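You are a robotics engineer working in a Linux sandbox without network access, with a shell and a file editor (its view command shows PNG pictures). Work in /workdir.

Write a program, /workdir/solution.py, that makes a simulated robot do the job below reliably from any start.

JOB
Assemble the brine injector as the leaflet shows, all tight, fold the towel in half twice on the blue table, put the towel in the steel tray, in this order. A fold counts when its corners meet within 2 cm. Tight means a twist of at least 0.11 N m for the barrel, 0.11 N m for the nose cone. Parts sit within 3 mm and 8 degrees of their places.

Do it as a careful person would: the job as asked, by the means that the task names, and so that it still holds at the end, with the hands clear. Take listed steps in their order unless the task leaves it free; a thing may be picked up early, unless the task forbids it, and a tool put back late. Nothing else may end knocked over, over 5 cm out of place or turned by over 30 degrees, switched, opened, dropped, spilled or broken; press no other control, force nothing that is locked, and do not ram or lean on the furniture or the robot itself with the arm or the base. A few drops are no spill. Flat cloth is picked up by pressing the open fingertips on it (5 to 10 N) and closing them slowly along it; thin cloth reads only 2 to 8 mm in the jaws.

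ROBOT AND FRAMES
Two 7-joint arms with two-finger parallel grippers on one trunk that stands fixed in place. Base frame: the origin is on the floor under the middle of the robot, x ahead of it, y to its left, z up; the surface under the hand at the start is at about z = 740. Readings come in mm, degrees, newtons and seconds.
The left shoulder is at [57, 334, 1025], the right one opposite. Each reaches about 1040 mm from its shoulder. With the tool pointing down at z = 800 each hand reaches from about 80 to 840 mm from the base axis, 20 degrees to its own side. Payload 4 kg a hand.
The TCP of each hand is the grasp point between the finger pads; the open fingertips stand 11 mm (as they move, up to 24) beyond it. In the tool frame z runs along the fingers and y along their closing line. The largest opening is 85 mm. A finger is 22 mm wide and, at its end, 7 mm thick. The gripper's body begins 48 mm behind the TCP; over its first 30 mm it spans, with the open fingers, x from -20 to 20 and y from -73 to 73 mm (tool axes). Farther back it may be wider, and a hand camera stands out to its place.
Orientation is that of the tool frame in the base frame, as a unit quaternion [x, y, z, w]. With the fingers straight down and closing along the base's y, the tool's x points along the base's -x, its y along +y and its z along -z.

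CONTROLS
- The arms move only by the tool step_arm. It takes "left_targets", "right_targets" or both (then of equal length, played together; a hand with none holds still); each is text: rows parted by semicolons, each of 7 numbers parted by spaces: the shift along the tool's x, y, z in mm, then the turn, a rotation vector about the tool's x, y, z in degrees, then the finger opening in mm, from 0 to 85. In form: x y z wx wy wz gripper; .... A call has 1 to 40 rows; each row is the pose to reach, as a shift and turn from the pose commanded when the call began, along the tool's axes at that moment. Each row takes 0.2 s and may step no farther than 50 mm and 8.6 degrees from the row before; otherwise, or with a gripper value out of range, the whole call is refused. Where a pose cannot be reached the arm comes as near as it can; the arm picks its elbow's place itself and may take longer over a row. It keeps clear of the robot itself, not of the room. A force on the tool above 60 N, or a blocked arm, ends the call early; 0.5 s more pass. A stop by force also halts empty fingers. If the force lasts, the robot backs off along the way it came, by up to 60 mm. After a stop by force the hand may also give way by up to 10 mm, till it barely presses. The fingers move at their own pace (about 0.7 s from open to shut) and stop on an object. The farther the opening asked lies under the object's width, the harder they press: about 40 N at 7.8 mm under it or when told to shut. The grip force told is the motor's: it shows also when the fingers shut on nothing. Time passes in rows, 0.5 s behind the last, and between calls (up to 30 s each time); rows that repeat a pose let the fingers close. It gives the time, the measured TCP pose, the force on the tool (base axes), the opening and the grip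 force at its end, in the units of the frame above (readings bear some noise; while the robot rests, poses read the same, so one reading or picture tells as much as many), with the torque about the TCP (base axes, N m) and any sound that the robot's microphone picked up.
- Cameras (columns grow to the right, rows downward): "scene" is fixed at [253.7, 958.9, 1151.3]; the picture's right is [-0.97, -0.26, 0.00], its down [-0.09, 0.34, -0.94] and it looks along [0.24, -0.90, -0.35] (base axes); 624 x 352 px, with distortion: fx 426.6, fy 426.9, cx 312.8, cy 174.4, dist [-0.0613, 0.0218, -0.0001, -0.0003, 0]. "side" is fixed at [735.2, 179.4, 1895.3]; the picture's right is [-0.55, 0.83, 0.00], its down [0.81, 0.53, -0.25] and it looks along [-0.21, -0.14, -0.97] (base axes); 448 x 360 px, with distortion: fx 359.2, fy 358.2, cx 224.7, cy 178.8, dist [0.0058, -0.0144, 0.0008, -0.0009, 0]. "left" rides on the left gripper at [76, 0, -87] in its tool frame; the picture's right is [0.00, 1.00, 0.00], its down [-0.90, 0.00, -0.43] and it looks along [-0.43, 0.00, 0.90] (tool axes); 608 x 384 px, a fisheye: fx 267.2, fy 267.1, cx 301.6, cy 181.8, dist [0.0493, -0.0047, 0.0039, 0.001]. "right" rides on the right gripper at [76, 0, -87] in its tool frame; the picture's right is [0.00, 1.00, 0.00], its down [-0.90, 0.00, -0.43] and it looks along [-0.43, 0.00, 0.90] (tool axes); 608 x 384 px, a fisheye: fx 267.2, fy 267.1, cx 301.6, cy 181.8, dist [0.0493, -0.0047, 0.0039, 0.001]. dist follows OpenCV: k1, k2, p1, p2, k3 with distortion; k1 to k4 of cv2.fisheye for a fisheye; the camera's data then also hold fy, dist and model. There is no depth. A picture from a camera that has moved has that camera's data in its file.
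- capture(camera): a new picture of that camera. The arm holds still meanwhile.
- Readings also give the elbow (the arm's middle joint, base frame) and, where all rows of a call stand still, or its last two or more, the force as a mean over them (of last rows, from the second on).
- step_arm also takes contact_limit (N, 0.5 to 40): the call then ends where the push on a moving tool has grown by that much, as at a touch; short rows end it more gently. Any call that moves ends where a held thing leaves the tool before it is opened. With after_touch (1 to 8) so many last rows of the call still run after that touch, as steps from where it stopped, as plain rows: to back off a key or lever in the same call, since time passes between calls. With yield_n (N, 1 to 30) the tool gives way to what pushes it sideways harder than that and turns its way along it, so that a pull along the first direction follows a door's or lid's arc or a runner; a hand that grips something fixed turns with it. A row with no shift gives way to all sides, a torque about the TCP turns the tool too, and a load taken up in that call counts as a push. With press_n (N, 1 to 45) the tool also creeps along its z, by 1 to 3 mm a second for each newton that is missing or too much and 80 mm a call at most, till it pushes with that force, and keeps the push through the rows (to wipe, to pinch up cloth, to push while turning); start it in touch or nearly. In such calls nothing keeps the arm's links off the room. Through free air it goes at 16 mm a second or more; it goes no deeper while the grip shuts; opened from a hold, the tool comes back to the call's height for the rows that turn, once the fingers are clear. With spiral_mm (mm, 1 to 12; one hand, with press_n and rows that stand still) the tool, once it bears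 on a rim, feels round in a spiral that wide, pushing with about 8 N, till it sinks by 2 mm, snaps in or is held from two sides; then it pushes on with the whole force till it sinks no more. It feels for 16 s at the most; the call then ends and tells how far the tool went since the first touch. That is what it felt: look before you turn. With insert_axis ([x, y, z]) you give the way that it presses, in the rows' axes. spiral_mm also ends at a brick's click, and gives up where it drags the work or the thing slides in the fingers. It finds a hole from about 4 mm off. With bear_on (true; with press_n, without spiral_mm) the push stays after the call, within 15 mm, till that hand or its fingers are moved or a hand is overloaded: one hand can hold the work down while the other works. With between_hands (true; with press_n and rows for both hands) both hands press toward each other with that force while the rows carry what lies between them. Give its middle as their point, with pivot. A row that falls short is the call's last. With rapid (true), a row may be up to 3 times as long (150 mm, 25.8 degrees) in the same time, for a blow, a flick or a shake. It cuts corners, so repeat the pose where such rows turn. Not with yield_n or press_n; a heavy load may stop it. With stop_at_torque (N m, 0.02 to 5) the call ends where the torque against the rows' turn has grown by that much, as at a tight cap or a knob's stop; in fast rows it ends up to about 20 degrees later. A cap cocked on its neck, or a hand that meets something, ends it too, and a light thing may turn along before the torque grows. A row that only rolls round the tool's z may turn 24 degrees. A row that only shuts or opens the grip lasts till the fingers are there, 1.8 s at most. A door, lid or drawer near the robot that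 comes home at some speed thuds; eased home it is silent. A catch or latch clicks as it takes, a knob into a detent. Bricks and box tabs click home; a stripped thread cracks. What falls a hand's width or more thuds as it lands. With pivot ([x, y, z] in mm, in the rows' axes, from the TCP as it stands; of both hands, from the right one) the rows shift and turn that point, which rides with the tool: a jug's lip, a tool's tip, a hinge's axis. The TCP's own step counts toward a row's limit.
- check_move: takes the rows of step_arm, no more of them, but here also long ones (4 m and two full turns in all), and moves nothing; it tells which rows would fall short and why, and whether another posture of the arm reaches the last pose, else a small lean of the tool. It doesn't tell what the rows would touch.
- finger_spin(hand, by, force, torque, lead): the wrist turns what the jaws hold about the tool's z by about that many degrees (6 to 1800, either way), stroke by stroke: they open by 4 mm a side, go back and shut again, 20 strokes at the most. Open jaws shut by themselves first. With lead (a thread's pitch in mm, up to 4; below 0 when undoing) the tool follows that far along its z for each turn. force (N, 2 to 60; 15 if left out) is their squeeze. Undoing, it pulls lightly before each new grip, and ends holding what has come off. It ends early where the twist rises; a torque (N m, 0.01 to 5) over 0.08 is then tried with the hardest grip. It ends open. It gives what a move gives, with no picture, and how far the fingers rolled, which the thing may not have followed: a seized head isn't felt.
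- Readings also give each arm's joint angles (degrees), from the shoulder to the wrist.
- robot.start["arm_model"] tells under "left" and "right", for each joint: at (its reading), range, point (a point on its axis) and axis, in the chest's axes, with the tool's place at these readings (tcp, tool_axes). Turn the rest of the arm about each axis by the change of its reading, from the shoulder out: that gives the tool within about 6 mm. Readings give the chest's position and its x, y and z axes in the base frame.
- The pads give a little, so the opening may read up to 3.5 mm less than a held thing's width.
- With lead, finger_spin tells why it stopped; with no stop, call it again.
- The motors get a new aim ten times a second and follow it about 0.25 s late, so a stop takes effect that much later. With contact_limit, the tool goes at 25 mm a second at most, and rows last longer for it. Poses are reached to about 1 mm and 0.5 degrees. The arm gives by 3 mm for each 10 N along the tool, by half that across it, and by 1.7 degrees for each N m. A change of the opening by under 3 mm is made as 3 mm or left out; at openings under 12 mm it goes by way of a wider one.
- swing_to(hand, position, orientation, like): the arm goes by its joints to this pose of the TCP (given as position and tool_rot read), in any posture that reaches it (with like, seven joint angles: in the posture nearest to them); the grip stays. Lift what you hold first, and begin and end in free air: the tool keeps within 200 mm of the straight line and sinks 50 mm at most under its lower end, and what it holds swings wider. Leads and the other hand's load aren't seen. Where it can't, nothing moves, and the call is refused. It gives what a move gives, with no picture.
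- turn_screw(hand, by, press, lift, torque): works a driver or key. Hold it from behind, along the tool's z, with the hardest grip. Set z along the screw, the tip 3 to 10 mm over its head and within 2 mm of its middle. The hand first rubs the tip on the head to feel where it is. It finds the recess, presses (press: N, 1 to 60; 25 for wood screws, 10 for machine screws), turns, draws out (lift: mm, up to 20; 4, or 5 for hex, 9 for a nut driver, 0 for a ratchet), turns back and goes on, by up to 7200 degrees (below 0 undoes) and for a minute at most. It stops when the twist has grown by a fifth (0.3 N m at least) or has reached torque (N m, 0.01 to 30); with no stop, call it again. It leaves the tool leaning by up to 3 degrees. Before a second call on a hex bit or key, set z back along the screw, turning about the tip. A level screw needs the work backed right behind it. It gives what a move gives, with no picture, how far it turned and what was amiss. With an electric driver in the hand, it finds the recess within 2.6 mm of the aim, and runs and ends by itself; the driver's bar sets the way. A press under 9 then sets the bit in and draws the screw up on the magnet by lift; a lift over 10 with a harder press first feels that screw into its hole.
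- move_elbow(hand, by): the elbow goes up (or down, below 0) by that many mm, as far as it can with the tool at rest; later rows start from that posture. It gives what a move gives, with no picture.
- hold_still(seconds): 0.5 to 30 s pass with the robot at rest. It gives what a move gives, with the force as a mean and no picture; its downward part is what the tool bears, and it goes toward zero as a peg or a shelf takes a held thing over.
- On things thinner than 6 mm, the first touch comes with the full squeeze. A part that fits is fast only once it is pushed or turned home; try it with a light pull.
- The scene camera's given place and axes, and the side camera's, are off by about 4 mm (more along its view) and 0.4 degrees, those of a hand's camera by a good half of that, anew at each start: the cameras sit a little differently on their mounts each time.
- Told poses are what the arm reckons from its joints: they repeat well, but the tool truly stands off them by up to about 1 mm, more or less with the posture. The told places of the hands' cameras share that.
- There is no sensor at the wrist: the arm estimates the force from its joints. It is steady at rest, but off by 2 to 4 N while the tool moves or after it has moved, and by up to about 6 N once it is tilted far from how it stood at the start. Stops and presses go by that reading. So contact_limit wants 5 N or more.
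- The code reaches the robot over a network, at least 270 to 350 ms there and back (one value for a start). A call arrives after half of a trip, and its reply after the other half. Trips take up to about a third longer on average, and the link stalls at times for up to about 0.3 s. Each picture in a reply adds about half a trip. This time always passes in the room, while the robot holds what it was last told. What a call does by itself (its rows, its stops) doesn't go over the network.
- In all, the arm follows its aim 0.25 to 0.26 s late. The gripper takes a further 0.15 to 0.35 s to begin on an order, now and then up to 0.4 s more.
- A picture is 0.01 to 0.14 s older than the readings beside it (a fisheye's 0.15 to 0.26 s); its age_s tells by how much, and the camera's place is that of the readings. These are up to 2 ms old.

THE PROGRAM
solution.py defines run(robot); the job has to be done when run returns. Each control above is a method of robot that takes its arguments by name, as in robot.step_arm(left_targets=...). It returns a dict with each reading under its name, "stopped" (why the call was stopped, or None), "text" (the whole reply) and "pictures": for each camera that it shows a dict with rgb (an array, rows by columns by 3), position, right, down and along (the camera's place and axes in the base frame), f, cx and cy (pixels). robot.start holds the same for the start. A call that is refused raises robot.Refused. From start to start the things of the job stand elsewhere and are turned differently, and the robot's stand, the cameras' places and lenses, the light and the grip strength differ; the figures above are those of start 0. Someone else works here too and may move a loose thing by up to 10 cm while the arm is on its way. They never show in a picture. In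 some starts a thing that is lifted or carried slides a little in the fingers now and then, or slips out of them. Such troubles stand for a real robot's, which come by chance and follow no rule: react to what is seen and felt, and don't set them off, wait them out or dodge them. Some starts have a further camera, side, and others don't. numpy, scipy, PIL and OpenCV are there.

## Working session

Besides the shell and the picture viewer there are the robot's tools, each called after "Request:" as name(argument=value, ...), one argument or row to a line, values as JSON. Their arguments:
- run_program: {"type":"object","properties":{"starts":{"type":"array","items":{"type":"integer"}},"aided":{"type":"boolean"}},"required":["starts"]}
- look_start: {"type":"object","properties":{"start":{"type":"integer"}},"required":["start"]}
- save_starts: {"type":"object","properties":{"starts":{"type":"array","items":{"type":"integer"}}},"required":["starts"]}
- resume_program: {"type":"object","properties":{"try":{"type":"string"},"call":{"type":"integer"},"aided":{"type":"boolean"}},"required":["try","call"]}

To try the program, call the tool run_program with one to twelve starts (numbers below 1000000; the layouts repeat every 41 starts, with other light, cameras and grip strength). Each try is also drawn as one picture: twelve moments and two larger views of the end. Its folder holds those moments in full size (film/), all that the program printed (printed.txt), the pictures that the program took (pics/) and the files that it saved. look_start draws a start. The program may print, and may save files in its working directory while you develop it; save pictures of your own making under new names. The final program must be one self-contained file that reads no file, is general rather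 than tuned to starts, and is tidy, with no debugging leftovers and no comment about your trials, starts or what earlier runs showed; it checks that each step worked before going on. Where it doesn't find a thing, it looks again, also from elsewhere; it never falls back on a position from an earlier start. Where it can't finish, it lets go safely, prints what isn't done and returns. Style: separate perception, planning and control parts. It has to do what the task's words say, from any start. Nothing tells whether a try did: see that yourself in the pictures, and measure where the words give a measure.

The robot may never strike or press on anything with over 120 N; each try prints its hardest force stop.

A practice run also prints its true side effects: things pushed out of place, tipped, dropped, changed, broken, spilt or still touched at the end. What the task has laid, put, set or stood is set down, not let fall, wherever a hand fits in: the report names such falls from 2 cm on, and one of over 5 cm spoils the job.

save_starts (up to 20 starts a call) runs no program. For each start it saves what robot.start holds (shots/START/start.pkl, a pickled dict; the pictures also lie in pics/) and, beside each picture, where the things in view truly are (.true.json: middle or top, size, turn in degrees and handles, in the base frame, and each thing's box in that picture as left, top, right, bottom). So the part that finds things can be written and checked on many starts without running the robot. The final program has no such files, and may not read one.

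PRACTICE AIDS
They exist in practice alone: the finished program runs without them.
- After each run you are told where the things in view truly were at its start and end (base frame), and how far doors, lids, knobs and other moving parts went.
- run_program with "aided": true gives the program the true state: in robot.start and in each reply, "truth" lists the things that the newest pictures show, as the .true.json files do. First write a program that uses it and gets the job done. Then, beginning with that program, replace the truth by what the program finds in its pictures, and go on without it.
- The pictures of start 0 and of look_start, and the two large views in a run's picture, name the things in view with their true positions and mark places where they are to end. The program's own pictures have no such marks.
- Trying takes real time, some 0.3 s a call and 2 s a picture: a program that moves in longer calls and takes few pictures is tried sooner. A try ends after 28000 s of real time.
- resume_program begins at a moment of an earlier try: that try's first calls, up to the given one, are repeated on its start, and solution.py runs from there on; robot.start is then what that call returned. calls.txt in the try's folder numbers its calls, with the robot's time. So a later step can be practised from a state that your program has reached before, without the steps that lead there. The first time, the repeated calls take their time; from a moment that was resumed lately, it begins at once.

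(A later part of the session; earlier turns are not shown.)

```bash
cd /workdir; cat src/h_plan3.py src/l_towel.py
```

```text
# ---------------------------------------------------------------------------
# Planning: how to handle the towel
# ---------------------------------------------------------------------------

INSET, ASIDE = 28.0, 22.0  # of a nip from the cloth's edges, along and across the closing line
HAIRPIN = 20.0  # of cloth that goes up between the fingers
LAST_LEAN, LAST_HEIGHT, UNFLIPPED = 0.0, 10.0, 8.0
SCOOP, SCOOP_LEAN, SWEEP, SWING = 32.0, 8.0, 1.0, 12.0


@dataclasses.dataclass
class Nip:
    """Where the fingertips hold the cloth. They close along the outward direction; the hand leans that way."""

    point: np.ndarray
    outward: np.ndarray
    lean: float = 0.0
    scoop: bool = False  # the outer finger starts beyond the cloth's edge, and sweeps all its layers up to the inner one

    def moved(self, shift):
        return dataclasses.replace(self, point=self.point + shift)

    def opened(self, opening):
        """Where the fingers begin to close."""
        lean = max(self.lean - SWING, min(self.lean, SCOOP_LEAN))
        shift = opening / 2 * (SWEEP * self.outward + math.sin(math.radians(lean)) * Z)
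        return Nip(self.point + shift, self.outward, lean) if self.scoop else self

    def tool(self, side, pitch):
        R = turn(np.cross(Z, self.outward), self.lean) @ down(bearing(self.outward) + 90 * side, pitch)
        return Pose(self.point - fingertip(0) * R[:, 2] + 11 * abs(math.sin(math.radians(pitch))) * Z, R)


def abreast(middle, outward, span, count=2):
    """Nips side by side, from the right to the left of the outward direction."""
    return [Nip(middle + k * span * np.cross(Z, outward), outward) for k in ((-0.5, 0.5) if count == 2 else (0,))]


def scoop_at(edge, outward, lean=0.0):
    return Nip(edge - SCOOP * outward, outward, max(lean, SCOOP_LEAN), True)


def front_of(nips):
    return nips[0].outward if len(nips) == 1 else unit(np.cross(nips[1].point - nips[0].point, Z))


@dataclasses.dataclass
class Handling:
    """The stages, each a list of nips, through which the cloth is taken."""

    stages: list
    cost: float
    folded: tuple = ()  # if it makes a fold: the length of the spine, and the depth from there to the open edge


@dataclasses.dataclass
class Course:
    """One hand's share in handling the cloth: a pose above the first nip, one for each stage, and one drawn back."""

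    arm: Arm
    poses: list
    way: list  # the same in shorter steps, each with its joint angles and the room that the arm takes up
    joints: np.ndarray
    cost: float
    bulk: np.ndarray


def courses_for(planner, arm, nips, opening, counts):
    """The ways in which one arm can pinch the cloth at the first of these nips and take it through the others."""
    courses, rise = [], level_under(nips[0].point, planner.things) - TABLE_Z
    nips = [nips[0].moved((rise + 6 * (rise > 0)) * Z), *nips[1:]]
    for side, pitch in itertools.product((1, -1), (0, 14, -14, 26)):
        poses = [nip.tool(side, pitch) for nip in nips]
        poses = [nips[0].opened(opening).tool(side, pitch).shifted(70 * Z), *poses, poses[-1] @ Pose(-55 * Z)]
        way = [poses[0], *through(poses, counts)]
        joints, strain = planner.posture(arm, way)
        if joints is None:
            continue
        balls = [placed_at(hand_balls(width), part) for width, part in ((opening, way[:counts[0] + 1]), (20, way[counts[0]:]))]
        room = min(gaps(b, planner.obstacles("table", "towel"), 25).min() for b in balls)
        if room > 5:
            cost = strain + abs(pitch) / (4 if nips[0].scoop else 14) + 4 * shortfall(room, 25) + np.abs(joints[0] - arm.joints).max() / 150
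            courses.append(Course(arm, poses, way, joints, cost, arm.bulk(way, joints, 20)))
    return courses


def plan_handling(planner, options, opening):
    """The cheapest of these handlings that the arms can do, and its courses, one for each nip."""
    best, least, patience = (None, None), np.inf, 10
    for option in sorted(options, key=lambda option: option.cost):
        patience -= least < np.inf
        if option.cost >= least - 2 or not patience:
            break
        hands = list(zip(*option.stages))
        counts = [2, *paces([[nip.tool(1, 0) for nip in nips] for nips in hands], 60, 20), 1]
        for arms in itertools.permutations(planner.arms, len(hands)):
            for courses in itertools.product(*(courses_for(planner, *pair, opening, counts) for pair in zip(arms, hands))):
                total = option.cost + sum(course.cost for course in courses)
                if total < least and len(courses) == 2:
                    room = apart(courses[0].bulk, courses[1].bulk).min()
                    total += 4 * shortfall(room, 45) if room > 12 else np.inf
                if total < least:
                    best, least = (option, courses), total
    return best


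class Floor:
    """How unwelcome the towel is at each spot of the table's front part."""

    STEP = 6.0

    def __init__(self, things):
        self.table, self.stand = things["table top"].pose, things["stand"].pose.p
        self.spots = np.stack(np.meshgrid(*(np.arange(*ends, self.STEP) for ends in ((-540, 300), (-600, 500))), [0], indexing="ij"), -1)[:, :, 0]
        self.brink, self.crowd = 2 * shortfall(np.maximum(self.spots[..., 0] + 365, 0), 45), 0.0
        for name, weight, margin in (("stand", 6, 45), ("leaflet", 1.5, 30), ("tray", 1, 20), ("board", 1, 20)):
            corners = self.table.inverse() @ (things[name].pose @ things[name].shape.vertices) - self.spots[0, 0]
            free = cv2.fillConvexPoly(np.ones(self.brink.shape, np.uint8), cv2.convexHull(np.int32(corners[:, 1::-1] / self.STEP)), 0)
            self.crowd += weight * shortfall(self.STEP * np.float64(cv2.distanceTransform(free, cv2.DIST_L2, 5)), margin)
        self.home = np.zeros(3)
        self.place = functools.cache(self.place)
        self.home = self.place(0, 300, 360, 0, 0)[0]

    def place(self, yaw, length, width, slip, pull=1.0):
        """The middle of the best place for a rectangle that is drawn this way, the last of it along the table, and its cost."""
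        offsets = lattice(*[np.arange(-60, 61) * self.STEP] * 2, [0]) @ self.table.R.T
        along, across = offsets @ heading(yaw), np.abs(offsets @ heading(yaw + 90)) < width / 2
        lying, swept = across & (np.abs(along) < length / 2), across & (np.abs(along + slip / 2) < (length + slip) / 2)
        cost = sum(cv2.filter2D(layer, -1, np.float64(weights.reshape(121, 121)), borderType=cv2.BORDER_REPLICATE)
                   for layer, weights in ((self.crowd, swept), (self.brink, 0.9 * lying + 0.1 * swept))) * self.STEP ** 2 / 2500
        spots = self.table @ self.spots
        cost += pull * (np.linalg.norm(spots - self.home, axis=-1) / 100) ** 2
        cost += (np.maximum(spots[..., 0] + offsets[swept, 0].max() - 680, 0) / 50) ** 2
        cost += (np.maximum(220 - spots[..., 0] - offsets[swept, 0].min(), 0) / 30) ** 2
        cost[(self.spots[..., 0] > -80) | (np.abs(self.spots[..., 1]) > 200)] = np.inf
        best = np.unravel_index(cost.argmin(), cost.shape)
        return spots[best], float(cost[best])


def hang_and_draw(nips, span, drop, way, end, slip, lean=0.0, clearance=35.0):
    """The stages of lifting the cloth by these nips till it hangs free (by drop), then drawing it out this way to the end."""
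    outward = front_of(nips)
    middle, top = np.mean([nip.point for nip in nips], axis=0), end - (drop + slip) * way + drop * Z
    early = min(max(drop - 190, 0) / 220, 0.5)
    hanging = middle + early * (top - middle) * [1, 1, 0] + ((1 - early / 4) * drop + clearance) * Z
    stages = [(hanging, turn(Z, early * wrap(bearing(way) - bearing(outward))) @ outward, 0), (top + clearance * Z, way, lean),
              (top + 12 * Z, way, lean), (end + LAST_HEIGHT * Z, way, LAST_LEAN)]
    twists = [turn(Z, nip.scoop * (bearing(nip.outward) - bearing(outward))) for nip in nips]
    return [nips, [nip.moved(40 * Z) for nip in nips],
            *([Nip(later.point, twist @ direction, leaning + nip.lean)
               for nip, twist, later in zip(nips, twists, abreast(point, direction, span, len(nips)))] for point, direction, leaning in stages)]


def layings(floor, nips, span, drop, width, cost=0.0, folded=()):
    """Options for laying the cloth out anew on the table, with the outward side of the nips ahead."""
    options, length = [], 20 * round(drop / 20) + 40
    for way, share in itertools.product(map(heading, range(0, 360, 30)), (0.3, 0.15)):
        middle, crowding = floor.place(bearing(way), length, width, share * length)
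        for lean in (0, 30, 55)[:1 + (drop > 200) + (drop > 300)]:
            stages = hang_and_draw(nips, span, drop, way, middle + way * (drop / 2 - 8), share * length, lean, 20 if drop > 380 else 35)
            track = np.array([[nip.point for nip in stage] for stage in stages])
            track = np.linspace(track[:-1], track[1:], 5)
            swing = angle_between(front_of(nips), way)
            nearness = shortfall(np.linalg.norm((track - floor.stand)[..., :2], axis=-1).min() - 60, 80)
            askew = abs(way[0] * way[1]) * (8 if len(nips) > 1 and drop > 200 else 2)
            options.append(Handling(stages, cost + crowding + askew + (swing + lean) / 60 + 10 * nearness + 0.45 / share - 1.5, folded))
    return options


def turned_round(nips):
    return [nip if nip.scoop else Nip(nip.point, -nip.outward) for nip in nips[::-1]]


def nips_on(weave, axis, across, ends):
    """Nips at the two ends of a line along an axis of the weave; their outward side is that of the higher places."""
    frames = [weave.frame(np.roll((along, across), axis)) for along in ends]
    nips = [Nip(vec(*frame[0, :2], TABLE_Z), unit(frame[2 - axis])) for frame in frames]
    return nips if np.cross(nips[1].point - nips[0].point, Z) @ nips[0].outward > 0 else nips[::-1]


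def stretchings(floor, outline):
    """Options for lifting the towel by a long line of its weave, a hem at best. It is turned over as it is laid."""
    lines = []
    for weave, axis, end in itertools.product(outline.weaves, (0, 1), (0, 1)):
        size = TOWEL if len(weave.cells) > 20 else np.roll(vec(*TOWEL[::-1]), axis)
        for across, first, last in weave.strips(axis):
            inside, missing = abs(across - end * weave.last[1 - axis]), STRIPES[axis] - 1 - (last - first)
            hem = min(weave.hems[1 - axis, end] * STRIPES[axis] / (last - first), 1) if inside < 1 else 0
            nips = nips_on(weave, axis, across + (end - 0.5) / 2, (first + 0.08, last - 0.08))
            drop = math.hypot(size[1 - axis] - (inside + 0.25) * CELL.min() - HAIRPIN, ASIDE + missing * CELL[axis])
            if last - first > 2 and inside <= weave.last[1 - axis] / 2:
                lines.append((15 + 1.6 * missing + 7 * (1 - hem) + inside / 2, nips if end else turned_round(nips),
                              0.99 * (last - first - 0.16) * size[axis] / STRIPES[axis], min(drop, 400), TOWEL[axis] + 20))
    return [option for cost, nips, *rest in sorted(lines, key=lambda line: line[0])[:5]
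            for option in layings(floor, turned_round(nips), *rest, cost) + layings(floor, nips, *rest, cost + UNFLIPPED)]


def shakings_out(floor, outline):
    """Options for lifting the towel by one point near its edge, which opens a heap."""
    middle, options = outline.points.mean(0), []
    for way in map(heading, range(0, 360, 45)):
        tip = outline.points[((outline.points - middle) @ way * outline.free).argmax()]
        nip = Nip(vec(*tip[:2], TABLE_Z) - 40 * unit(tip - middle), unit(middle - tip))
        options += layings(floor, [nip], 0, 405, 250, 42 - norm(tip - middle) / 25)
    return options


def halvings(floor, nips, spine, depth, cost):
    """Options for folding the cloth along the line through two nips, by lifting it there and laying it down doubled."""
    span, drop = 0.995 * spine - sum(SCOOP if nip.scoop else ASIDE for nip in nips), depth - (8 if nips[0].scoop else HAIRPIN)
    return [option for pair in (nips, turned_round(nips)) for option in layings(floor, pair, span, drop, spine + 20, cost, (spine, depth))]


def first_folds(floor, outline):
    """The middle line is found by counting stripes. One may be tucked away, if it is plain at which edge."""
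    options = []
    for weave, axis in itertools.product(outline.weaves[:1], (0, 1)):
        hidden, hems = STRIPES - 1 - weave.last, weave.hems[1 - axis]
        across = (STRIPES[1 - axis] - 1) / 2 - hidden[1 - axis] * hems.argmax()
        ends = ASIDE / CELL[axis] - 0.5, weave.last[axis] + 0.5 - ASIDE / CELL[axis]
        seen = all(np.abs(weave.cells - np.roll((along, across), axis)).max(1).min() < 0.6 for along in ends)
        if seen and hidden[axis] == 0 and 0 <= hidden[1 - axis] <= (np.ptp(hems) > 0.35):
            cost = 0.6 * (np.prod(STRIPES - 1) - len(weave.cells)) + 10 * (2 - weave.hems[axis].sum()) - 4 * axis
            options += halvings(floor, nips_on(weave, axis, across, ends), TOWEL[axis], TOWEL[1 - axis] / 2, cost)
    return options


def edge_of(outline, direction):
    """That edge of the folded towel which faces this way: its middle, its outward direction and the towel's depth from it."""
    pose, *sizes, _ = outline.rectangle()
    outward, depth = max(((sign * pose.R[:, i], size) for i, size in enumerate(sizes) for sign in (1, -1)),
                         key=lambda side: side[0] @ direction)
    return pose.p + depth / 2 * outward, outward, depth


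def second_folds(floor, outline, spine):
    """Options for the second fold; the last resort is to lay the towel elsewhere by the spine of its first."""
    edge, outward, depth = edge_of(outline, spine)
    length = outline.rectangle()[1]
    nips = abreast(edge - INSET * outward, outward, length - 2 * ASIDE)
    lean = math.degrees(math.asin((180 + 2 * SCOOP - depth) / 220))  # so that the hands keep clear of each other
    return (halvings(floor, [scoop_at(edge, outward, lean), scoop_at(edge - depth * outward, -outward, lean)], depth, length / 2, 0)
            + layings(floor, nips, length - 2 * ASIDE, depth - INSET - 15, length + 20, 25))


def stowings(tray, outline, spine):
    """Options for drawing the folded towel into the tray by the spine of its last fold."""
    edge, outward, depth = edge_of(outline, spine)
    ways = [(sign * tray.pose.R[:, i], reach, 3.0 * i) for i, reach in enumerate((58, 52)) for sign in (1, -1)]
    return [Handling(hang_and_draw([scoop_at(edge, outward)], 0, depth - SCOOP, way, tray.pose.p + reach * way + 5 * Z, 30, 0, 55),
                     cost + angle_between(outward, way) / 60) for way, reach, cost in ways]


# ---------------------------------------------------------------------------
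# Control: the towel
# ---------------------------------------------------------------------------

class TowelWork:
    """Spreads, folds and stows the towel, all by one means: pinch it up, let it hang, and draw it out flat."""

    PINCHES = {0: (40, 7), 1: (40, 7), 2: (40, 7)}  # opening and press, by the number of folds made

    def __init__(self, rig, scout):
        self.rig, self.scout, self.floor = rig, scout, Floor(rig.things)
        self.spot, self.long = rig.things["towel"].pose.p, Y
        self.folds, self.spine, self.wary, self.setbacks = [], X, True, 0

    def run(self):
        for attempt in range(24):
            try:
                if self.advance(min(max(attempt - 3 - len(self.folds), 0) + 3 * self.setbacks, 10)):
                    return
            except Trouble as trouble:
                print(f"At the towel: {trouble}")
                self.setbacks += 1
                self.rig.let_go()
        raise Failure("the towel could not be folded and stowed")

    def advance(self, variety):
        """Look at the towel and do what it needs next; tells whether nothing was left to do."""
        things = self.rig.things
        if len(self.folds) == 2:
            self.scout.find_again("tray", find_tray)
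        outline = self.inspect()
        if self.folds and not outline.shows_fold(*self.folds[-1]):
            self.folds = []
        if len(self.folds) == 2 and outline.lies_in(things["tray"]):
            return True
        if len(self.folds) == 2:
            options = stowings(things["tray"], outline, self.spine)
        elif self.folds:
            options = second_folds(self.floor, outline, self.spine)
        else:
            options = [option for plan in (first_folds, stretchings, shakings_out) for option in plan(self.floor, outline)]
        for option in options:
            option.cost += variety * self.rig.chance.random()
        done = self.handle(options, outline)
        if done and done.folded:
            self.folds.append(done.folded)
        return False

    def inspect(self):
        """The towel's outline, seen from above."""
        rig = self.rig
        for distance in (380 if self.folds else 460, 460, 500, 540):
            angles = lattice(range(0, 360, 15), (-10, 0, 10, -25))
            poses = [viewpoint(self.spot, distance, down(bearing(self.long) + 90 + yaw, pitch), 15) for yaw, pitch in angles]
            costs = np.abs(angles[:, 1] + 10) / 10 + np.abs(wrap(angles[:, 0], 90)) / 10 + np.abs(wrap(angles[:, 0], 180)) / 30
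            rig.lead(rig.right, rig.choices(rig.right, poses, costs), 85, rig.aside(rig.left, self.spot))
            outline = Outline(rig.look(rig.right), rig.things, self.spot)
            rig.things["towel"] = outline.body(45) if outline.area else self.scout.hunt_towel()
            shift, self.spot = norm(rig.things["towel"].pose.p - self.spot), rig.things["towel"].pose.p
            if outline.area and (shift < 90 or outline.free.mean() > 0.95):
                return outline
        raise Trouble("the towel is not to be seen in full")

    def handle(self, options, outline):
        """Carry out the best of these options; returns it if the cloth was held to the end."""
        rig, (opening, press) = self.rig, self.PINCHES[len(self.folds)]
        option, courses = plan_handling(rig.planner, options, opening)
        if courses is None:
            raise Trouble("the hands can't get at the towel")
        stages, arms = option.stages, [course.arm for course in courses]
        if len(courses) == 1:
            stops, idle = list(zip(courses[0].way, courses[0].joints)), rig.other(arms[0])
            nearest = max((pose.p for pose in courses[0].way), key=lambda point: idle.kinematics.outward * point[1])
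            rig.lead(arms[0], stops[:1], opening, rig.aside(idle, nearest), stops[::3])
        elif not rig.travel_both({c.arm: (c.poses[0], c.joints[0]) for c in courses}, dict.fromkeys(arms, opening)):
            raise Trouble("the arms are in each other's way")
        if self.wary and (outline.likeness_near(stages[0][-1].point, rig.look(arms[-1])) or 1) < 0.45:
            self.wary = False
            return None
        self.wary = True
        self.pinch(courses, opening, press)
        held = self.draw(courses, slice(2, 3), 12) and self.draw(courses, slice(3, 5), 25) and self.draw(courses, slice(5, -1), 18)
        if held:
            self.spine, drop = front_of(stages[-1]), stages[-2][0].point[2] - TABLE_Z
            self.spot = vec(*np.mean([nip.point for nip in stages[-1]], axis=0)[:2], TABLE_Z) - (drop / 2 - 15) * self.spine
            self.long = self.spine if drop > norm(stages[-1][0].point - stages[-1][-1].point) + 20 else np.cross(Z, self.spine)
        else:
            rig.follow({arm: [arm.pose.shifted((TABLE_Z + 45 - arm.pose.p[2]) * Z)] for arm in arms}, step=20, contact_limit=8)
        rig.play({arm: [(arm.aim, width) for width in (16, 32)] for arm in arms})
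        rig.follow({arm: [arm.pose @ Pose(-55 * Z)] for arm in arms}, step=12)
        self.setbacks = 0 if held else self.setbacks + 1
        return option if held else None

    def pinch(self, courses, opening, press):
        shares = [0] * 9 + [*np.linspace(0, 1, 8)[1:], 1]
        tracks = {c.arm: [(c.poses[0].shifted(-70 * Z).towards(c.poses[1], before).shifted(9 * Z), (1 - share) * opening)
                          for before, share in itertools.pairwise(shares)] for c in courses}
        self.rig.follow({arm: [track[0][0]] for arm, track in tracks.items()}, step=15, rest=0)
        self.rig.play(tracks, press_n=press)

    def draw(self, courses, stages, step):
        """Run through some stages; tells whether each hand still has the cloth."""
        stopped = self.rig.follow({course.arm: course.poses[stages] for course in courses}, step=step)
        return not stopped and min(course.arm.width for course in courses) > 0.9
```

```bash
cd /workdir; cat src/g_towel.py src/i_control.py src/m_job.py
```

```text
# ---------------------------------------------------------------------------
# Perception: the towel
# ---------------------------------------------------------------------------

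TOWEL, STRIPES = vec(350, 290), np.array([9, 8])
CELL = TOWEL / STRIPES


def squares_of(crossings, red_at):
    """The squares of the check, as indices of four crossings anticlockwise."""
    links = {i: [] for i in range(len(crossings))}
    for i, j in spatial.cKDTree(crossings).query_pairs(49):
        if norm(crossings[i] - crossings[j]) > 24 and red_at(np.linspace(crossings[i], crossings[j], 9)[None]).min() > 0.45:
            links[i].append(j)
            links[j].append(i)
    squares = []
    for a, near in links.items():
        for b, d in itertools.permutations(near, 2):
            for c in set(links[b]) & set(links[d]) - {a}:
                p, q, r, s = crossings[[a, b, c, d]]
                if np.cross(q - p, s - p)[2] > 0.8 * norm(q - p) * norm(s - p) and norm(p + r - q - s) < 9:
                    squares.append((a, b, c, d))
    return squares


def patches_of(squares):
    """Group squares that share sides. Each patch gives its crossings' indices, and its squares, by complex place."""
    beside, patches = {square[:2]: square for square in squares}, []
    while beside:
        a, b = next(iter(beside))
        nodes, cells, sides = {0j: a, 1 + 0j: b}, set(), [(0j, 1 + 0j)]
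        for p, q in sides:
            square = beside.pop((nodes[p], nodes[q]), ())
            places = (p, q, q + 1j * (q - p), p + 1j * (q - p))
            if square and all(nodes[place] == i if place in nodes else i not in nodes.values() for place, i in zip(places, square)):
                nodes.update(zip(places, square))
                cells.add(sum(places) / 4)
                for k in range(4):
                    beside.pop((square[k - 1], square[k]), None)
                    sides.append((places[k], places[k - 1]))
        patches.append((nodes, cells))
    return sorted(patches, key=lambda patch: -len(patch[1]))


class Weave:
    """A patch of the towel that lies open. Places count stripes from the patch's first, along the towel's length and width."""

    def __init__(self, outline, crossings, nodes, cells):
        self.points = crossings[list(nodes.values())]
        places, cells = (np.array([(z.real, z.imag) for z in group]) for group in (nodes, cells))
        self.places, self.cells = places - places.min(0), cells - places.min(0)
        pitches = [np.percentile([norm(crossings[nodes[z + step]] - crossings[i]) for z, i in nodes.items() if z + step in nodes], 65)
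                   for step in (1, 1j)]
        if np.argmax(pitches + 99 * (self.places.max(0) >= STRIPES[1])):
            self.places, self.cells = self.places[:, ::-1], self.cells[:, ::-1]
        self.last = self.places.max(0)
        self.hems = np.array([[self.hem_share(outline, axis, end) for end in (0, 1)] for axis in (0, 1)])

    def frame(self, place):
        """Rows: the point at a place, and the steps from there to the next stripes."""
        offsets = self.places - place
        weights = np.exp(-0.5 * (offsets ** 2).sum(1, keepdims=True) / 0.8) + 1e-3
        return np.linalg.lstsq(weights * np.pad(offsets, ((0, 0), (1, 0)), constant_values=1), weights * self.points, rcond=None)[0]

    def hem_share(self, outline, axis, end):
        """Along how much of its whole length the first or last stripe has the cloth's edge half a square beyond it."""
        frames = np.array([self.frame(place) for place in self.places[self.places[:, axis] == end * self.last[axis]]])
        probes = frames[:, None, 0] + (2 * end - 1) * vec(0.28, 0.72, 1.0)[:, None] * frames[:, None, 1 + axis]
        cloth = outline.value("cloth", probes) > 0.5
        return (cloth[:, 0] & ~cloth[:, 1:].any(1) & outline.in_view(probes)[:, 1]).sum() / STRIPES[1 - axis]

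    def strips(self, axis):
        """Each row of squares that runs along an axis, as its place across and its first and last stripe."""
        rows = [self.cells[self.cells[:, 1 - axis] == across, axis] for across in np.arange(0.5, self.last[1 - axis])]
        return [(across + 0.5, row.min() - 0.5, row.max() + 0.5) for across, row in enumerate(rows)]


class Outline:
    """The towel in one view, laid on the table's plane: its edge, run through anticlockwise, and its open patches."""

    STEP = 1.5

    def __init__(self, view, things, centre, reach=330.0):
        self.view, self.level = view, TABLE_Z + 2
        self.points, self.weaves, self.area = np.zeros((0, 3)), [], 0.0
        grid = np.stack(np.meshgrid(*[np.arange(-reach, reach, self.STEP)] * 2, [0], indexing="ij"), -1)[:, :, 0]
        grid += vec(*centre[:2], self.level)
        others = [body for name, body in things.items() if name not in ("table", "table top", "towel", "tray")]
        self.open = np.float32(view.without(*others).open_to_view & ~view.silhouette(others, 1))
        self.top = things["table top"]
        stripes, white = self.value("stripe", grid), self.value("white", grid)
        before_tray = sample(np.float32(view.silhouette([things["tray"]], 5)), view.project(grid)) > 0
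        cloth = np.where(before_tray, cv2.morphologyEx(stripes, cv2.MORPH_CLOSE, disc(18)),
                         cv2.GaussianBlur(self.value("cloth", grid), (0, 0), 1.0)) > 0.5
        cloth = cv2.morphologyEx(np.uint8(cloth & self.in_view(grid)), cv2.MORPH_OPEN, disc(2))
        count, labels = cv2.connectedComponents(cloth)
        striped = ndimage.sum(np.minimum(*(cv2.blur(layer, (17, 17)) for layer in (stripes, white))), labels, range(count))
        if count < 2 or striped[1:].max() < 150:
            return
        towel = labels == 1 + striped[1:].argmax()
        contour = max(cv2.findContours(np.uint8(towel), cv2.RETR_EXTERNAL, cv2.CHAIN_APPROX_NONE)[0], key=len)
        self.area = cv2.contourArea(contour) * self.STEP ** 2
        self.trace(grid[contour[:, 0, 1], contour[:, 0, 0]])
        blurred = cv2.GaussianBlur(stripes, (0, 0), 3.2)
        crossings = grid[ndimage.binary_dilation(towel, disc(3)) & (blurred == ndimage.maximum_filter(blurred, 11)) & (blurred > 0.45)]
        patches = patches_of(squares_of(crossings, functools.partial(self.value, "stripe")))
        self.weaves = [Weave(self, crossings, *patch) for patch in patches[:3]]

    def value(self, colour, points):
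        return sample(self.view.likeness(colour), self.view.project(points))

    def in_view(self, points):
        return (sample(self.open, self.view.project(points)) > 0.9) & (self.top.distance(points) < 4)

    def trace(self, ring):
        """Lay evenly spaced points on the edge of the cloth."""
        ring = ring[::-1] if np.cross(ring, np.roll(ring, -1, 0))[:, 2].sum() < 0 else ring
        for settle in (True, False):
            ring = ndimage.gaussian_filter1d(ring, 1.5, axis=0, mode="wrap")
            run = np.append(0, np.cumsum(np.linalg.norm(np.roll(ring, -1, 0) - ring, axis=1)))
            ring = np.stack([np.interp(np.arange(0, run[-1], self.STEP), run, np.append(k, k[0])) for k in ring.T], 1)
            self.normals = np.cross(units(ndimage.gaussian_filter1d(ring, 3, axis=0, order=1, mode="wrap")), Z)
            if settle:
                inside = self.value("cloth", ring[:, None] + self.normals[:, None] * np.linspace(-3.5, 3.5, 15)[:, None])
                ring = ring + self.normals * (7.5 * inside.mean(1) - 3.75)[:, None]
        self.points = ring
        self.free = self.in_view(ring[:, None] + 7 * self.normals[:, None])[:, 0]

    def rectangle(self):
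        """The rectangle that fits best: its pose (x along it), its length and width, and the outline's share on it."""
        yaw = np.angle(((self.normals[:, 0] + 1j * self.normals[:, 1]) ** 4).sum(), deg=True) / 4
        ways = np.array([heading(yaw + 90 * i) for i in range(4)])
        reaches = np.array([np.median(self.points[np.argsort(self.normals @ way)[-len(self.points) // 7:]] @ way) for way in ways])
        sizes, middle = reaches[:2] + reaches[2:], (reaches[:2] - reaches[2:]) / 2 @ ways[:2]
        share = (np.abs((self.points @ ways.T - reaches).max(1)) < 10).mean()
        return on_table(*middle[:2], yaw + 90 * sizes.argmax()), sizes.max(), sizes.min(), share

    def shows_fold(self, spine, depth):
        """Whether this is the outline of a towel that is neatly folded to these sizes."""
        _, length, width, share = self.rectangle()
        return np.abs(np.sort((spine, depth - 10)) - (width, length)).max() < 20 and share > 0.75

    def lies_in(self, tray):
        return (np.abs(tray.pose.inverse() @ self.points) < TRAY.vertices.max(0) + 3).all(1).mean() > 0.97

    def body(self, height):
        (x, y), sizes, yaw = cv2.minAreaRect(np.float32(self.points[:, :2]))
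        return Body(Shape(Box(vec(*sizes, 0) / -2, vec(*sizes, 2 * height) / 2)), on_table(x, y, yaw))

    def likeness_near(self, point, view):
        """How well a later view agrees with this one round a point (1 at best), or None where it shows too little."""
        spots = vec(*point[:2], self.level) + lattice(*[np.arange(-51, 52, 3.0)] * 2, [0])[None]
        seen = self.in_view(spots) & (sample(np.float32(view.open_to_view), view.project(spots)) > 0.9)
        if seen.sum() < 150:
            return None

        def pattern(view, spots):
            layers = np.array([sample(view.likeness(colour), view.project(spots))[seen] for colour in ("stripe", "cloth")])
            return unit((layers - layers.mean(1, keepdims=True)).ravel())

        before = pattern(self.view, spots)
        return max(before @ pattern(view, spots + shift) for shift in lattice(*[(-6, -3, 0, 3, 6)] * 2, [0]))


# ---------------------------------------------------------------------------
# Control: moves and pictures
# ---------------------------------------------------------------------------

class Trouble(Exception):
    """A step did not go as planned; it may be tried again."""


class Blocked(Trouble):
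    """A move was not begun, for want of a way."""


class Slip(Trouble):
    """What a hand held has left it."""


class Failure(Exception):
    """The job can't go on."""


class Rig:
    """The robot, with its two arms and what is known of the things round it."""

    def __init__(self, robot):
        self.robot, self.reply = robot, robot.start
        self.left, self.right = self.arms = Arm(robot.start, "left"), Arm(robot.start, "right")
        self.things = {"table": TABLE}
        self.planner = Planner(self.arms, self.things)
        self.table_colours, self.clicks = {}, 0
        self.chance = np.random.default_rng(0)

    def call(self, control, goals=(), **arguments):
        """Use one of the robot's controls. Returns why it was stopped, or None."""
        try:
            self.reply = getattr(self.robot, control)(**arguments)
        except self.robot.Refused as refusal:
            raise Blocked(f"{control} was refused: {refusal}") from None
        self.clicks += bool(re.search("heard:.*(click|snap)", self.reply["text"]))
        for arm in self.arms:
            arm.read(self.reply)
            aim = goals[arm].towards(arm.pose, 0.4) if arm in goals else arm.aim
            arm.aim = arm.pose if self.reply["stopped"] or max(aim.gap(arm.pose)) > 1.2 else aim
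        for arm in self.arms:
            if arm.load and (arm.width < 2 or "left the tool" in str(self.reply["stopped"])):
                arm.load = None
                raise Slip(f"the {arm.name} hand lost what it held")
        return self.reply["stopped"]

    def view(self, arm, picture):
        view = View(picture, self.table_colours.get(arm.name))
        self.table_colours.setdefault(arm.name, view.table_colour)
        view.pose = view.pose @ arm.mount
        view.hiding = [Body(hand_shape(a.width), a.pose) for a in self.arms]
        return view

    def look(self, arm):
        return self.view(arm, self.robot.capture(camera=arm.name)["pictures"][arm.name])

    @contextlib.contextmanager
    def avoiding(self, body):
        """Keep the arms out of a room whose contents are not known yet."""
        self.things["unknown"] = body
        try:
            yield
        finally:
            del self.things["unknown"]

    @staticmethod
    def rows(arm, track):
        steps = [(arm.aim.inverse() @ pose, opening) for pose, opening in track]
        return "; ".join(" ".join(f"{value:.2f}" for value in (*step.p, *rotvec(step.R), opening)) for step, opening in steps)

    def play(self, tracks, **options):
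        """Run rows of (pose, opening), given for each arm that moves. Returns why they were stopped, or None."""
        for first in range(0, len(next(iter(tracks.values()))), 40):
            targets, goals = {}, {}
            for arm, track in tracks.items():
                targets[arm.name + "_targets"] = self.rows(arm, track[first:first + 40])
                goals[arm], arm.opening = track[first:first + 40][-1]
            stopped = self.call("step_arm", goals, **targets, **options)
            if stopped:
                return stopped
        return None

    def in_reach(self, tracks):
        targets = {arm.name + "_targets": self.rows(arm, track[::-math.ceil(len(track) / 40)][::-1]) for arm, track in tracks.items()}
        try:
            text = self.robot.check_move(**targets)["text"]
        except self.robot.Refused:
            return False
        return "every row is in reach" in text and "fall short" not in text

    def glide(self, ways, openings):
        """Run each arm through its rows of (pose, joints), if they are in reach; tells whether it was done."""
        tracks = {arm: [(pose, openings.get(arm, arm.opening) if i > len(way) - 4 else arm.opening)
                        for i, (pose, _) in enumerate(way + way[-1:])] for arm, way in ways.items()}
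        if not self.in_reach(tracks):
            return False
        stopped = self.play(tracks)
        if stopped:
            raise Trouble(f"an arm was stopped on its way: {stopped}")
        return all(max(arm.pose.gap(way[-1][0])) < 5 for arm, way in ways.items())

    def follow(self, paths, step=35.0, rest=1, **options):
        """Move each arm on straight lines through the poses of its path, all in the same time."""
        paths = {arm: [arm.aim, *path] for arm, path in paths.items()}
        counts = paces(paths.values(), step, 7.5)
        return self.play({arm: [(pose, arm.opening) for pose in through(path, counts) + path[-1:] * rest]
                          for arm, path in paths.items()}, **options)

    def line(self, arm, *path, **options):
        return self.follow({arm: path}, **options)

    def feel(self, arm, goal, step=1.5, limit=6.0):
        """Move slowly towards the goal; tells whether something was touched on the way."""
        return bool(self.line(arm, goal, step=step, rest=0, contact_limit=limit)) or norm(goal.p - arm.pose.p) > 2.5

    def creep(self, arm, goal, slow=8.0):
        """The same over a longer way, only the last of it slowly."""
        return self.feel(arm, goal.shifted(slow * unit(arm.pose.p - goal.p)), 5, 8) or self.feel(arm, goal)

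    def set_opening(self, arm, opening, pace=85.0):
        count = max(1, math.ceil(abs(opening - arm.width) / pace))
        self.play({arm: [(arm.aim, value) for value in np.linspace(min(arm.width, 85), opening, count + 1)[1:]]})

    def travel(self, arm, goal, opening):
        """Go through free air to a (pose, joints), round whatever is known to stand in the way; tells whether it was done."""
        for detour in (0, 0, 1, 2.5):
            stops, before = self.planner.route(arm, *goal, detour), arm.pose
            if stops is None:
                return False
            rows = self.planner.rows_for(arm, stops)
            if rows and self.glide({arm: rows}, {arm: opening}):
                return True
            if arm.pose is before and self.swing(arm, stops):
                if abs(opening - arm.opening) > 2:
                    self.set_opening(arm, opening)
                return True
        return False

    def swing(self, arm, stops):
        """Go by the joints through these stops; tells whether the robot took them all."""
        for pose, joints in stops:
            try:
                if max(arm.pose.gap(pose)) > 0.3 and self.call(
                        "swing_to", {arm: pose}, hand=arm.name, position=pose.p.tolist(), like=joints.tolist(),
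                        orientation=Rotation.from_matrix(pose.R).as_quat().tolist()):
                    raise Trouble(f"the {arm.name} arm was stopped on its way: {self.reply['stopped']}")
            except Blocked:
                return False
        return True

    def travel_both(self, goals, openings):
        """Take both arms to their (pose, joints), at once or in an order that leaves each a way; tells whether it was done."""
        rows = self.planner.rows_for_both(goals)
        if rows and self.glide(rows, openings):
            return True

        def leeway(arm):
            return apart(arm.bulk(*zip(goals[arm]), 85), self.other(arm).claimed()[None])[0]

        for first, second in itertools.permutations(sorted(self.arms, key=leeway, reverse=True)):
            with first.imagined(*goals[first]):
                possible = self.planner.route(second, *goals[second])
            if possible and all(self.travel(arm, goals[arm], openings.get(arm, arm.opening)) for arm in (first, second)):
                return True
        return False

    def other(self, arm):
        return self.right if arm is self.left else self.left

    def choices(self, arm, poses, costs=0.0):
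        """The cheapest few of these poses as (pose, joints), wherever the other arm is now."""
        return Planner([arm], self.things).choices(arm, poses, costs)

    def lead(self, arm, goals, opening, places, ahead=(), stay=False):
        """Take an arm to the first of these (pose, joints) that it gets to, and the other to one of its places.

        The places, poses with their costs, keep clear of the stops ahead too. With stay it moves only if it has to."""
        other = self.other(arm)
        for goal in goals:
            with arm.imagined(*goal, ahead):
                free = stay and apart(arm.claimed()[None], other.claimed()[None])[0] > 25
            if free and self.travel(arm, goal, opening):
                return
            with arm.imagined(*goal, ahead):
                spots = self.planner.choices(other, *places, 25)
            if any(self.travel_both({arm: goal, other: spot}, {arm: opening}) for spot in spots):
                return
        raise Blocked(f"the {arm.name} arm has no way to where it is needed")

    def aside(self, arm, spot):
        """Places for an idle arm, out of the way to a spot and out of its picture."""
        side, yaw = arm.kinematics.outward, bearing(-arm.pose.R[:, 0] + arm.pose.R[:, 2])
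        places = lattice((-90, -170, -260), (350, 420, 500), (1060, 1110), range(-90, 91, 30))
        x, y = np.clip(spot[0], 420, 560), side * np.clip(side * spot[1], -330, 200)
        poses = [Pose(vec(x + dx, y + side * dy, z), down(yaw + dyaw)) for dx, dy, z, dyaw in places]
        return poses, np.abs(places - places[3]).sum(1) / 150

    def let_go(self):
        """Lower whatever is still held till it bears on something, open the fingers and raise them."""
        for arm in self.arms:
            with contextlib.suppress(Trouble):
                if arm.opening == 0 and arm.width > 0.9:
                    self.feel(arm, arm.pose.shifted((TABLE_Z + 25 - arm.pose.p[2]) * Z), 4)
                    arm.load = None
                    self.set_opening(arm, min(arm.width + 12, 85), 4)
                if arm.pose.p[2] < TABLE_Z + 280:
                    drawn_back = arm.pose @ Pose(-45 * Z)
                    self.line(arm, drawn_back, drawn_back.shifted(60 * Z), step=5, contact_limit=10)


# ---------------------------------------------------------------------------
# The job
# ---------------------------------------------------------------------------

def run(robot):
    rig = Rig(robot)
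    scout = Scout(rig)
    undone = ["assemble the injector", "fold the towel twice and put it in the tray"]
    try:
        scout.survey()
        Assembly(rig, scout).run()
        undone.pop(0)
        TowelWork(rig, scout).run()
        print("The injector is assembled, and the folded towel lies in the tray.")
    except Exception as failure:
        print(f"Not done: {'; '.join(undone)} ({failure}).")
    rig.let_go()
```

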